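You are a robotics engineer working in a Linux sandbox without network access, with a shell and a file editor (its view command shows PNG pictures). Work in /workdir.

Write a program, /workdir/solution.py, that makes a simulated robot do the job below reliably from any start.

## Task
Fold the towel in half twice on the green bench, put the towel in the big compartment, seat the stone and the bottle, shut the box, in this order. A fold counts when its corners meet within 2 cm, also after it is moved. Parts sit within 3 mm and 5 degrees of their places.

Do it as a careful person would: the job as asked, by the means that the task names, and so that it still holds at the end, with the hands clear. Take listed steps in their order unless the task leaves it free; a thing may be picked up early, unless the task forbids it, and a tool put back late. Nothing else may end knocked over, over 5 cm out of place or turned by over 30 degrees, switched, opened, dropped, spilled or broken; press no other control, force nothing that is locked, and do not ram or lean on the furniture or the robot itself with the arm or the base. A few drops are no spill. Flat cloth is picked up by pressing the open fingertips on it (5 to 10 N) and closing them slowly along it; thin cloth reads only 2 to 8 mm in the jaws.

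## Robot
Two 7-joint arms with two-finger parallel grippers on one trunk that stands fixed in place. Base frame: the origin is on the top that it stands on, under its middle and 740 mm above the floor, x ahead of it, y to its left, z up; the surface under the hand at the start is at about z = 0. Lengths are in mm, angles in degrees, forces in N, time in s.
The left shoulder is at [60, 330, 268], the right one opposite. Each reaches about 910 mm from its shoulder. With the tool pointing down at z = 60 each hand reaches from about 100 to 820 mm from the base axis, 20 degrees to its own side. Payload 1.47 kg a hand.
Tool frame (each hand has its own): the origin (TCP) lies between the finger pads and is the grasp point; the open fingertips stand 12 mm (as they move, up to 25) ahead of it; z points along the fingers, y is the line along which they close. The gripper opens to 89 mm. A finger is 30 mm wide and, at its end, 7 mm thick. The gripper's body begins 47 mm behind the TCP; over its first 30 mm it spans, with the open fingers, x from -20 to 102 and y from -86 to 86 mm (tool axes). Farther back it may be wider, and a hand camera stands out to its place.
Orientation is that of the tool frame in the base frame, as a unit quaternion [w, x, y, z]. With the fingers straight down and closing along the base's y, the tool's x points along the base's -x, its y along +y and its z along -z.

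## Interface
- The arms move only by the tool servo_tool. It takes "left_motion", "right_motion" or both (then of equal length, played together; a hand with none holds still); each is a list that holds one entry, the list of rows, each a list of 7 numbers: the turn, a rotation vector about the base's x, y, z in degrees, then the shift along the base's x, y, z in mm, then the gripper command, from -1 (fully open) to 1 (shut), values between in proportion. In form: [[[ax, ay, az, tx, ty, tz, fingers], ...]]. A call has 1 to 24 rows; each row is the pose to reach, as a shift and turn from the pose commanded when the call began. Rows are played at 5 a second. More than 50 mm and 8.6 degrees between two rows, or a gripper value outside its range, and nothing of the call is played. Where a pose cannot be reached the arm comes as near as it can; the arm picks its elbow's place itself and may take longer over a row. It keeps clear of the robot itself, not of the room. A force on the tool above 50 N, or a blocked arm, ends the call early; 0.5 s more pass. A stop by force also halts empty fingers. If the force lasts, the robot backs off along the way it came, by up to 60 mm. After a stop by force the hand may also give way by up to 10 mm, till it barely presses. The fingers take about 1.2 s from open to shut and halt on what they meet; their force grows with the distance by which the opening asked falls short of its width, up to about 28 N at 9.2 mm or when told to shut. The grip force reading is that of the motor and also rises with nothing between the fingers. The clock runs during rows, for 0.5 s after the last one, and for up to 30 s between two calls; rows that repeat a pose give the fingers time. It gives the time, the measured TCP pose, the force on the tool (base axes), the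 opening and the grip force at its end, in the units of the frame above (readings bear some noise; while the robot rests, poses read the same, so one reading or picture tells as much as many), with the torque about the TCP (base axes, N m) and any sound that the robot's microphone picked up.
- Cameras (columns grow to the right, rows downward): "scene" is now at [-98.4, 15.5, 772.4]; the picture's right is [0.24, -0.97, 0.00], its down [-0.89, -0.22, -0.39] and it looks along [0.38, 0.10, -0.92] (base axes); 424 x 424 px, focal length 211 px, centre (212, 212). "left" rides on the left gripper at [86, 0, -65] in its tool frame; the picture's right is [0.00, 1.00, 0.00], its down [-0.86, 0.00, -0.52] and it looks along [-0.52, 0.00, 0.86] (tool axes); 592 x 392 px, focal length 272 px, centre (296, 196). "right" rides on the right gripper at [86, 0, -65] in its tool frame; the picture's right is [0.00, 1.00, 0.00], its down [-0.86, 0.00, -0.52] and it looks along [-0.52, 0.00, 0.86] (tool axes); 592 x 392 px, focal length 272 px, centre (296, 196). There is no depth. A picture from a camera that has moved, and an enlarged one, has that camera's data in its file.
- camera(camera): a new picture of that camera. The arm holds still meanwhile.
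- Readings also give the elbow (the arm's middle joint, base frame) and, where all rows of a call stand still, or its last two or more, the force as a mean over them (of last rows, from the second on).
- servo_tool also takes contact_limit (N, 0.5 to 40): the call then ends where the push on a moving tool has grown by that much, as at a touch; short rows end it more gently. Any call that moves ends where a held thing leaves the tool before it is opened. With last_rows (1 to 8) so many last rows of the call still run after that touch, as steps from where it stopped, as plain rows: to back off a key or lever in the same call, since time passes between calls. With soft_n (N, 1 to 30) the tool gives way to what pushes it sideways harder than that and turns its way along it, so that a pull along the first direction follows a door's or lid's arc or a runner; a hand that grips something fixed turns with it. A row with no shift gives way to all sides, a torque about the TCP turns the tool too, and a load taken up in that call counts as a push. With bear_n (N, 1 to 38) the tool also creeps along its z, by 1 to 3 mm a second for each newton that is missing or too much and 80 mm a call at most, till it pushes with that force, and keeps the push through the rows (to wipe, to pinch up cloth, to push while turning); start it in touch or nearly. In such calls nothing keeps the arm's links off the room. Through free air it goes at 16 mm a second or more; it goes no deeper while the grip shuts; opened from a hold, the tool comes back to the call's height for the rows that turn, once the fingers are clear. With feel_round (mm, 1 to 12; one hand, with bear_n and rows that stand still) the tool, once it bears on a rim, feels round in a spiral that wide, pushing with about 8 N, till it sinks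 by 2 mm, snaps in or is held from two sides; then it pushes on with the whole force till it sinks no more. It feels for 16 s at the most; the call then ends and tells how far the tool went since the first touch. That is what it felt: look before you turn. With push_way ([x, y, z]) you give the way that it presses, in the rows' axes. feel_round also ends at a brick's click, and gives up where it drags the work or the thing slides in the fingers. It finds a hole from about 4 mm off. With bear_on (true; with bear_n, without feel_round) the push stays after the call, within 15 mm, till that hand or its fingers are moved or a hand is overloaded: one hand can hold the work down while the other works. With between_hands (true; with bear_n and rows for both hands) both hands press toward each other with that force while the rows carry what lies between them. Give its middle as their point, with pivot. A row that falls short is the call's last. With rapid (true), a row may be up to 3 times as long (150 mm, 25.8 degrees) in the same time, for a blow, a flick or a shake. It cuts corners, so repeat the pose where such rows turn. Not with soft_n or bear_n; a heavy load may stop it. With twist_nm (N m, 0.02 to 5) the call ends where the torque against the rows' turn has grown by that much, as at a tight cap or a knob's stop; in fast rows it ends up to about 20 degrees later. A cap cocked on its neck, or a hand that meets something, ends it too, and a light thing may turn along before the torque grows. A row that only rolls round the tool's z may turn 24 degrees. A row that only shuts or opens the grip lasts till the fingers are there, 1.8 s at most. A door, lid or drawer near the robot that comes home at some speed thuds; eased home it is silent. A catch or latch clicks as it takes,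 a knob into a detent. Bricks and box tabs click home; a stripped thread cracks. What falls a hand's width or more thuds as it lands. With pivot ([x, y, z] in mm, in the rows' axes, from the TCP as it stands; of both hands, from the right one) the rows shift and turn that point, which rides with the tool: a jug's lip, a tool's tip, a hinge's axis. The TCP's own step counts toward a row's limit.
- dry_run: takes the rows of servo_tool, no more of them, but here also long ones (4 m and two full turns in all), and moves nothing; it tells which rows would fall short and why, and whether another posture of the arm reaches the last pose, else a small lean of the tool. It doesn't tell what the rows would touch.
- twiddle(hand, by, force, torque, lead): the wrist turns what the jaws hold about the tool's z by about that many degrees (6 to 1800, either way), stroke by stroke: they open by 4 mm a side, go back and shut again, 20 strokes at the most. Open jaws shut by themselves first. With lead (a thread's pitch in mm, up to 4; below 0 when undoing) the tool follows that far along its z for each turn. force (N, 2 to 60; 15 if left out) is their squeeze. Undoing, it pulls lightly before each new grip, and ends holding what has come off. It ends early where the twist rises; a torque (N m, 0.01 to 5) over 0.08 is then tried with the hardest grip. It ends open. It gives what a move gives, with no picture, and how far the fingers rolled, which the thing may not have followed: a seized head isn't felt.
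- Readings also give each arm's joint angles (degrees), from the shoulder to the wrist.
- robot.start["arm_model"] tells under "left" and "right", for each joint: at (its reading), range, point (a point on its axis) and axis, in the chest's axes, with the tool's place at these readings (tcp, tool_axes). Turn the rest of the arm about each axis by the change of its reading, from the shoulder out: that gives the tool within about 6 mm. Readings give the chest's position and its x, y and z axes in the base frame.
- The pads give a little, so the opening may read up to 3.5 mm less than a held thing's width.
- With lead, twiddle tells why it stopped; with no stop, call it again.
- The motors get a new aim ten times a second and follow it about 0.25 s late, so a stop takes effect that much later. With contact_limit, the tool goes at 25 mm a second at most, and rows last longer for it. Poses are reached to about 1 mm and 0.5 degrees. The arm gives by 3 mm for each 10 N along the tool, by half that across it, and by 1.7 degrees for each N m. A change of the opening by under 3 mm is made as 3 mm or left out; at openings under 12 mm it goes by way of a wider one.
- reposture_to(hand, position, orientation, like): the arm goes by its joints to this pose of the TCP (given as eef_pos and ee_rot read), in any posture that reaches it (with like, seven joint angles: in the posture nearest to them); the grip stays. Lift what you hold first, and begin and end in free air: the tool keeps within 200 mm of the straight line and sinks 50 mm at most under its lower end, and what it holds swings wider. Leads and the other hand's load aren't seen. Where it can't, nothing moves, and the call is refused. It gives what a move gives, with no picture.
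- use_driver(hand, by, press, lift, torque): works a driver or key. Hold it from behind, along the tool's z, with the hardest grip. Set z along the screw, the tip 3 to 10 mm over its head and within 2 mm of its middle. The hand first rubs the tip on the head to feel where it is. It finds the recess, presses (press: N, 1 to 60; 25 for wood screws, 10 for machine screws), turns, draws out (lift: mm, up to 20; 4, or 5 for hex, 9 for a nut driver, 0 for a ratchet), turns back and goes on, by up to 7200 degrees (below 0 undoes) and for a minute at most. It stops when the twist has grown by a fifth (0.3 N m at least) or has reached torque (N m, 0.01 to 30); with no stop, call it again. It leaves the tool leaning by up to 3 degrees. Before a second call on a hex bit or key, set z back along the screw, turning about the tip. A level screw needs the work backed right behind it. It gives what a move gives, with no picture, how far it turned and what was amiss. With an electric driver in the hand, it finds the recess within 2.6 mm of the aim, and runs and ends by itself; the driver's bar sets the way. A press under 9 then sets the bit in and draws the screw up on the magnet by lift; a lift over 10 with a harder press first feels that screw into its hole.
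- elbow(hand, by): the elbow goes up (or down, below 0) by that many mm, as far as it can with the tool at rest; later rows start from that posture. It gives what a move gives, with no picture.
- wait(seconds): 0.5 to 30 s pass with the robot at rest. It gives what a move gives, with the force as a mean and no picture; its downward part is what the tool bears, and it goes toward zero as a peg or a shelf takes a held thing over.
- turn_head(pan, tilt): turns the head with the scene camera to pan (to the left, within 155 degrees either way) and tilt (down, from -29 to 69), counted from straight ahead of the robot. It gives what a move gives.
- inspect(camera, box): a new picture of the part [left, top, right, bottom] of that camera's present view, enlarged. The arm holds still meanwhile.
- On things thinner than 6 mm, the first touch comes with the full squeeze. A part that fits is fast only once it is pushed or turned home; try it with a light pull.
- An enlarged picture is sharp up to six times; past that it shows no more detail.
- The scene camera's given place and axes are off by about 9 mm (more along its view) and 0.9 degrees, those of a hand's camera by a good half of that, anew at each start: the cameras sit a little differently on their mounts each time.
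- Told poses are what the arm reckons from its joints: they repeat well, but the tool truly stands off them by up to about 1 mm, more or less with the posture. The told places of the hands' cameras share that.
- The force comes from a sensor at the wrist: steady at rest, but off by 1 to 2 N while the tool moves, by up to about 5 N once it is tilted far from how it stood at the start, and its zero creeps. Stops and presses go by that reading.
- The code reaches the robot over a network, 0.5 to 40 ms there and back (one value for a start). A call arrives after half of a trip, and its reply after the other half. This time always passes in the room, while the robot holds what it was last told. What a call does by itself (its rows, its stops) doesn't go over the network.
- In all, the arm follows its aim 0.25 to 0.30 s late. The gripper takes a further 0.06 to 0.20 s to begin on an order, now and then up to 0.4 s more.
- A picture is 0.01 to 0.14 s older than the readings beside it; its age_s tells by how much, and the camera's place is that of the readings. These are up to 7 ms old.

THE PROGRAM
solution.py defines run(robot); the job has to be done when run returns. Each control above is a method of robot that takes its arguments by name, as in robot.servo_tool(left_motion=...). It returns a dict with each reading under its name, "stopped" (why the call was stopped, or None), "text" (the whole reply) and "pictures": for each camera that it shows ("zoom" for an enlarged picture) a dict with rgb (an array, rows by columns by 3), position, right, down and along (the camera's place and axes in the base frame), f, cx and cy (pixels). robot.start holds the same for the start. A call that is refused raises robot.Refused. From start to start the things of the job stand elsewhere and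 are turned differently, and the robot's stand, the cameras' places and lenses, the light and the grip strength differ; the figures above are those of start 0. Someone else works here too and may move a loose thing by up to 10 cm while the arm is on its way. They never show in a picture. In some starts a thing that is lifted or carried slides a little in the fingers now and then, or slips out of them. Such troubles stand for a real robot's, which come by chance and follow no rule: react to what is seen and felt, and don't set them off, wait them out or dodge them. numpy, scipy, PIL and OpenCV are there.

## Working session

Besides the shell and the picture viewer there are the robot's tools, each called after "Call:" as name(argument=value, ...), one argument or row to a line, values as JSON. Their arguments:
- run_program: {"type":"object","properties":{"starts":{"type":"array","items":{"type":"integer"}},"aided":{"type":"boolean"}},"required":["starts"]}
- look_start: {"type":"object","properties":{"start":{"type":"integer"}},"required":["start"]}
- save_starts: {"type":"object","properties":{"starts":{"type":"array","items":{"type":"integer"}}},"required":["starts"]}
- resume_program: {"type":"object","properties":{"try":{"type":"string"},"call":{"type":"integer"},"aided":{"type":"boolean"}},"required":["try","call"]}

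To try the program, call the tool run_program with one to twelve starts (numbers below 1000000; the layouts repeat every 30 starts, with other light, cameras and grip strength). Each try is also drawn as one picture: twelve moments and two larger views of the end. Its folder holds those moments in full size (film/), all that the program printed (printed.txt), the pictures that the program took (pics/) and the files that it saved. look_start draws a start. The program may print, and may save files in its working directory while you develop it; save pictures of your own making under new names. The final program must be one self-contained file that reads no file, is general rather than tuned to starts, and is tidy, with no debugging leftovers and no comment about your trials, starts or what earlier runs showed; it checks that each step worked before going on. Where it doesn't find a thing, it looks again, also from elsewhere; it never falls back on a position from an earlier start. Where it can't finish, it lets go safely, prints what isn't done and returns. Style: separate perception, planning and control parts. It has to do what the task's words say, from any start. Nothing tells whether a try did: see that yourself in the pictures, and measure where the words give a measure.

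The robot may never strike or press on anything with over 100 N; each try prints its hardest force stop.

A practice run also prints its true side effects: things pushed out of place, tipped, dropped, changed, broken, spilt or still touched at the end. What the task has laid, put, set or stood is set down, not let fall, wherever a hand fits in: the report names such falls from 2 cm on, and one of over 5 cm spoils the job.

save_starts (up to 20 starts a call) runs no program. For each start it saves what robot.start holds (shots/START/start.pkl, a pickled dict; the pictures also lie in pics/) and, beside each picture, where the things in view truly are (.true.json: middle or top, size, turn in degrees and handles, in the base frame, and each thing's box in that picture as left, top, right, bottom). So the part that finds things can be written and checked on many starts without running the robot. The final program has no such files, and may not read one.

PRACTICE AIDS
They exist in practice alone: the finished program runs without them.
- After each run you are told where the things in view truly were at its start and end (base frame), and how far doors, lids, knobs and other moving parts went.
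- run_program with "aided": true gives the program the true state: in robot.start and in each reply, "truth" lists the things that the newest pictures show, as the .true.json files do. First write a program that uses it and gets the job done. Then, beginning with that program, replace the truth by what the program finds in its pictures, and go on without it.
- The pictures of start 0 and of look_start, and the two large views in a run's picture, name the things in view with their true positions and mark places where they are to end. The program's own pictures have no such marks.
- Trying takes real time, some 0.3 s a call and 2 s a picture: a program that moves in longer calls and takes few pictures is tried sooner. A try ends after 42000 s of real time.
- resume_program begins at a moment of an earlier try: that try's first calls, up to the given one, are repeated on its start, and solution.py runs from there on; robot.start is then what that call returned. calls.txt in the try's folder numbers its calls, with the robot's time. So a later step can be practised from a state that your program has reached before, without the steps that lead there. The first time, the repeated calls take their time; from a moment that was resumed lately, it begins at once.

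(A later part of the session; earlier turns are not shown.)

View /workdir/dev/m.png

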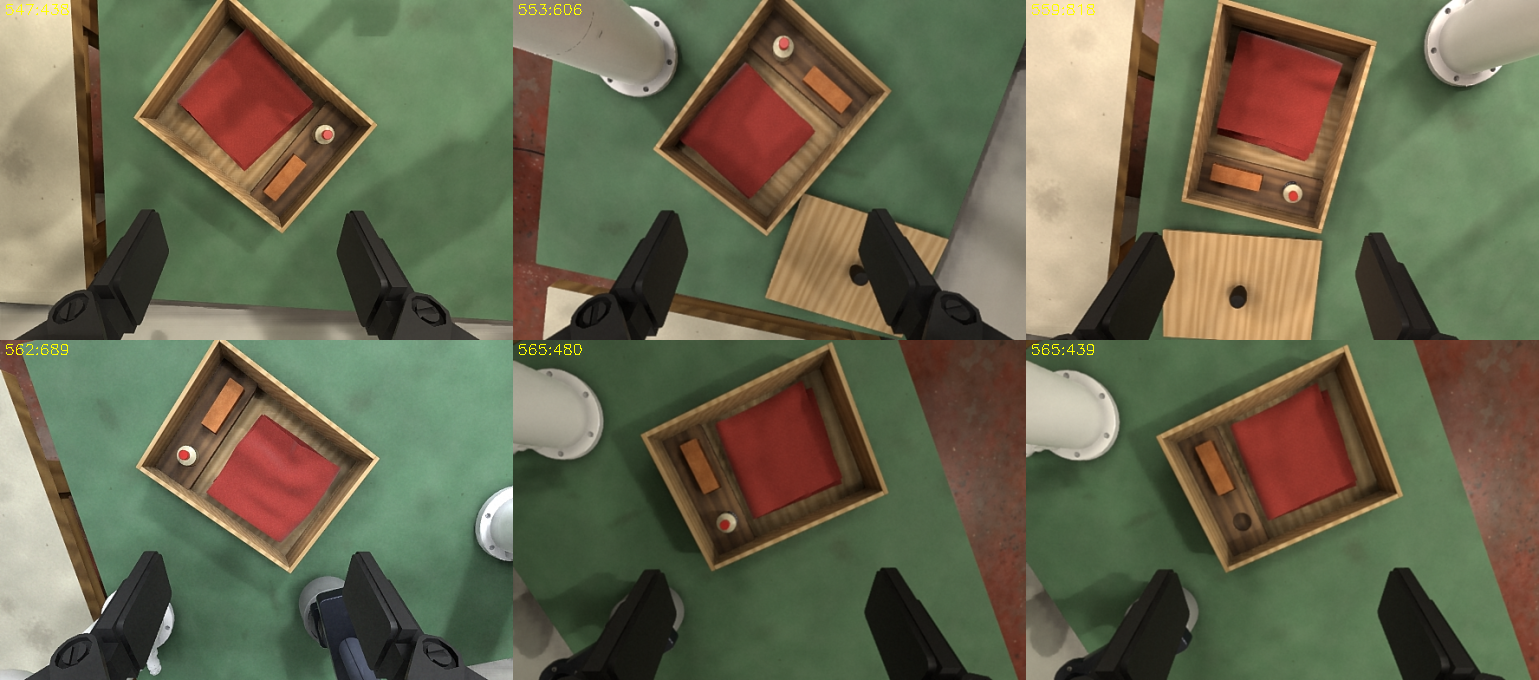

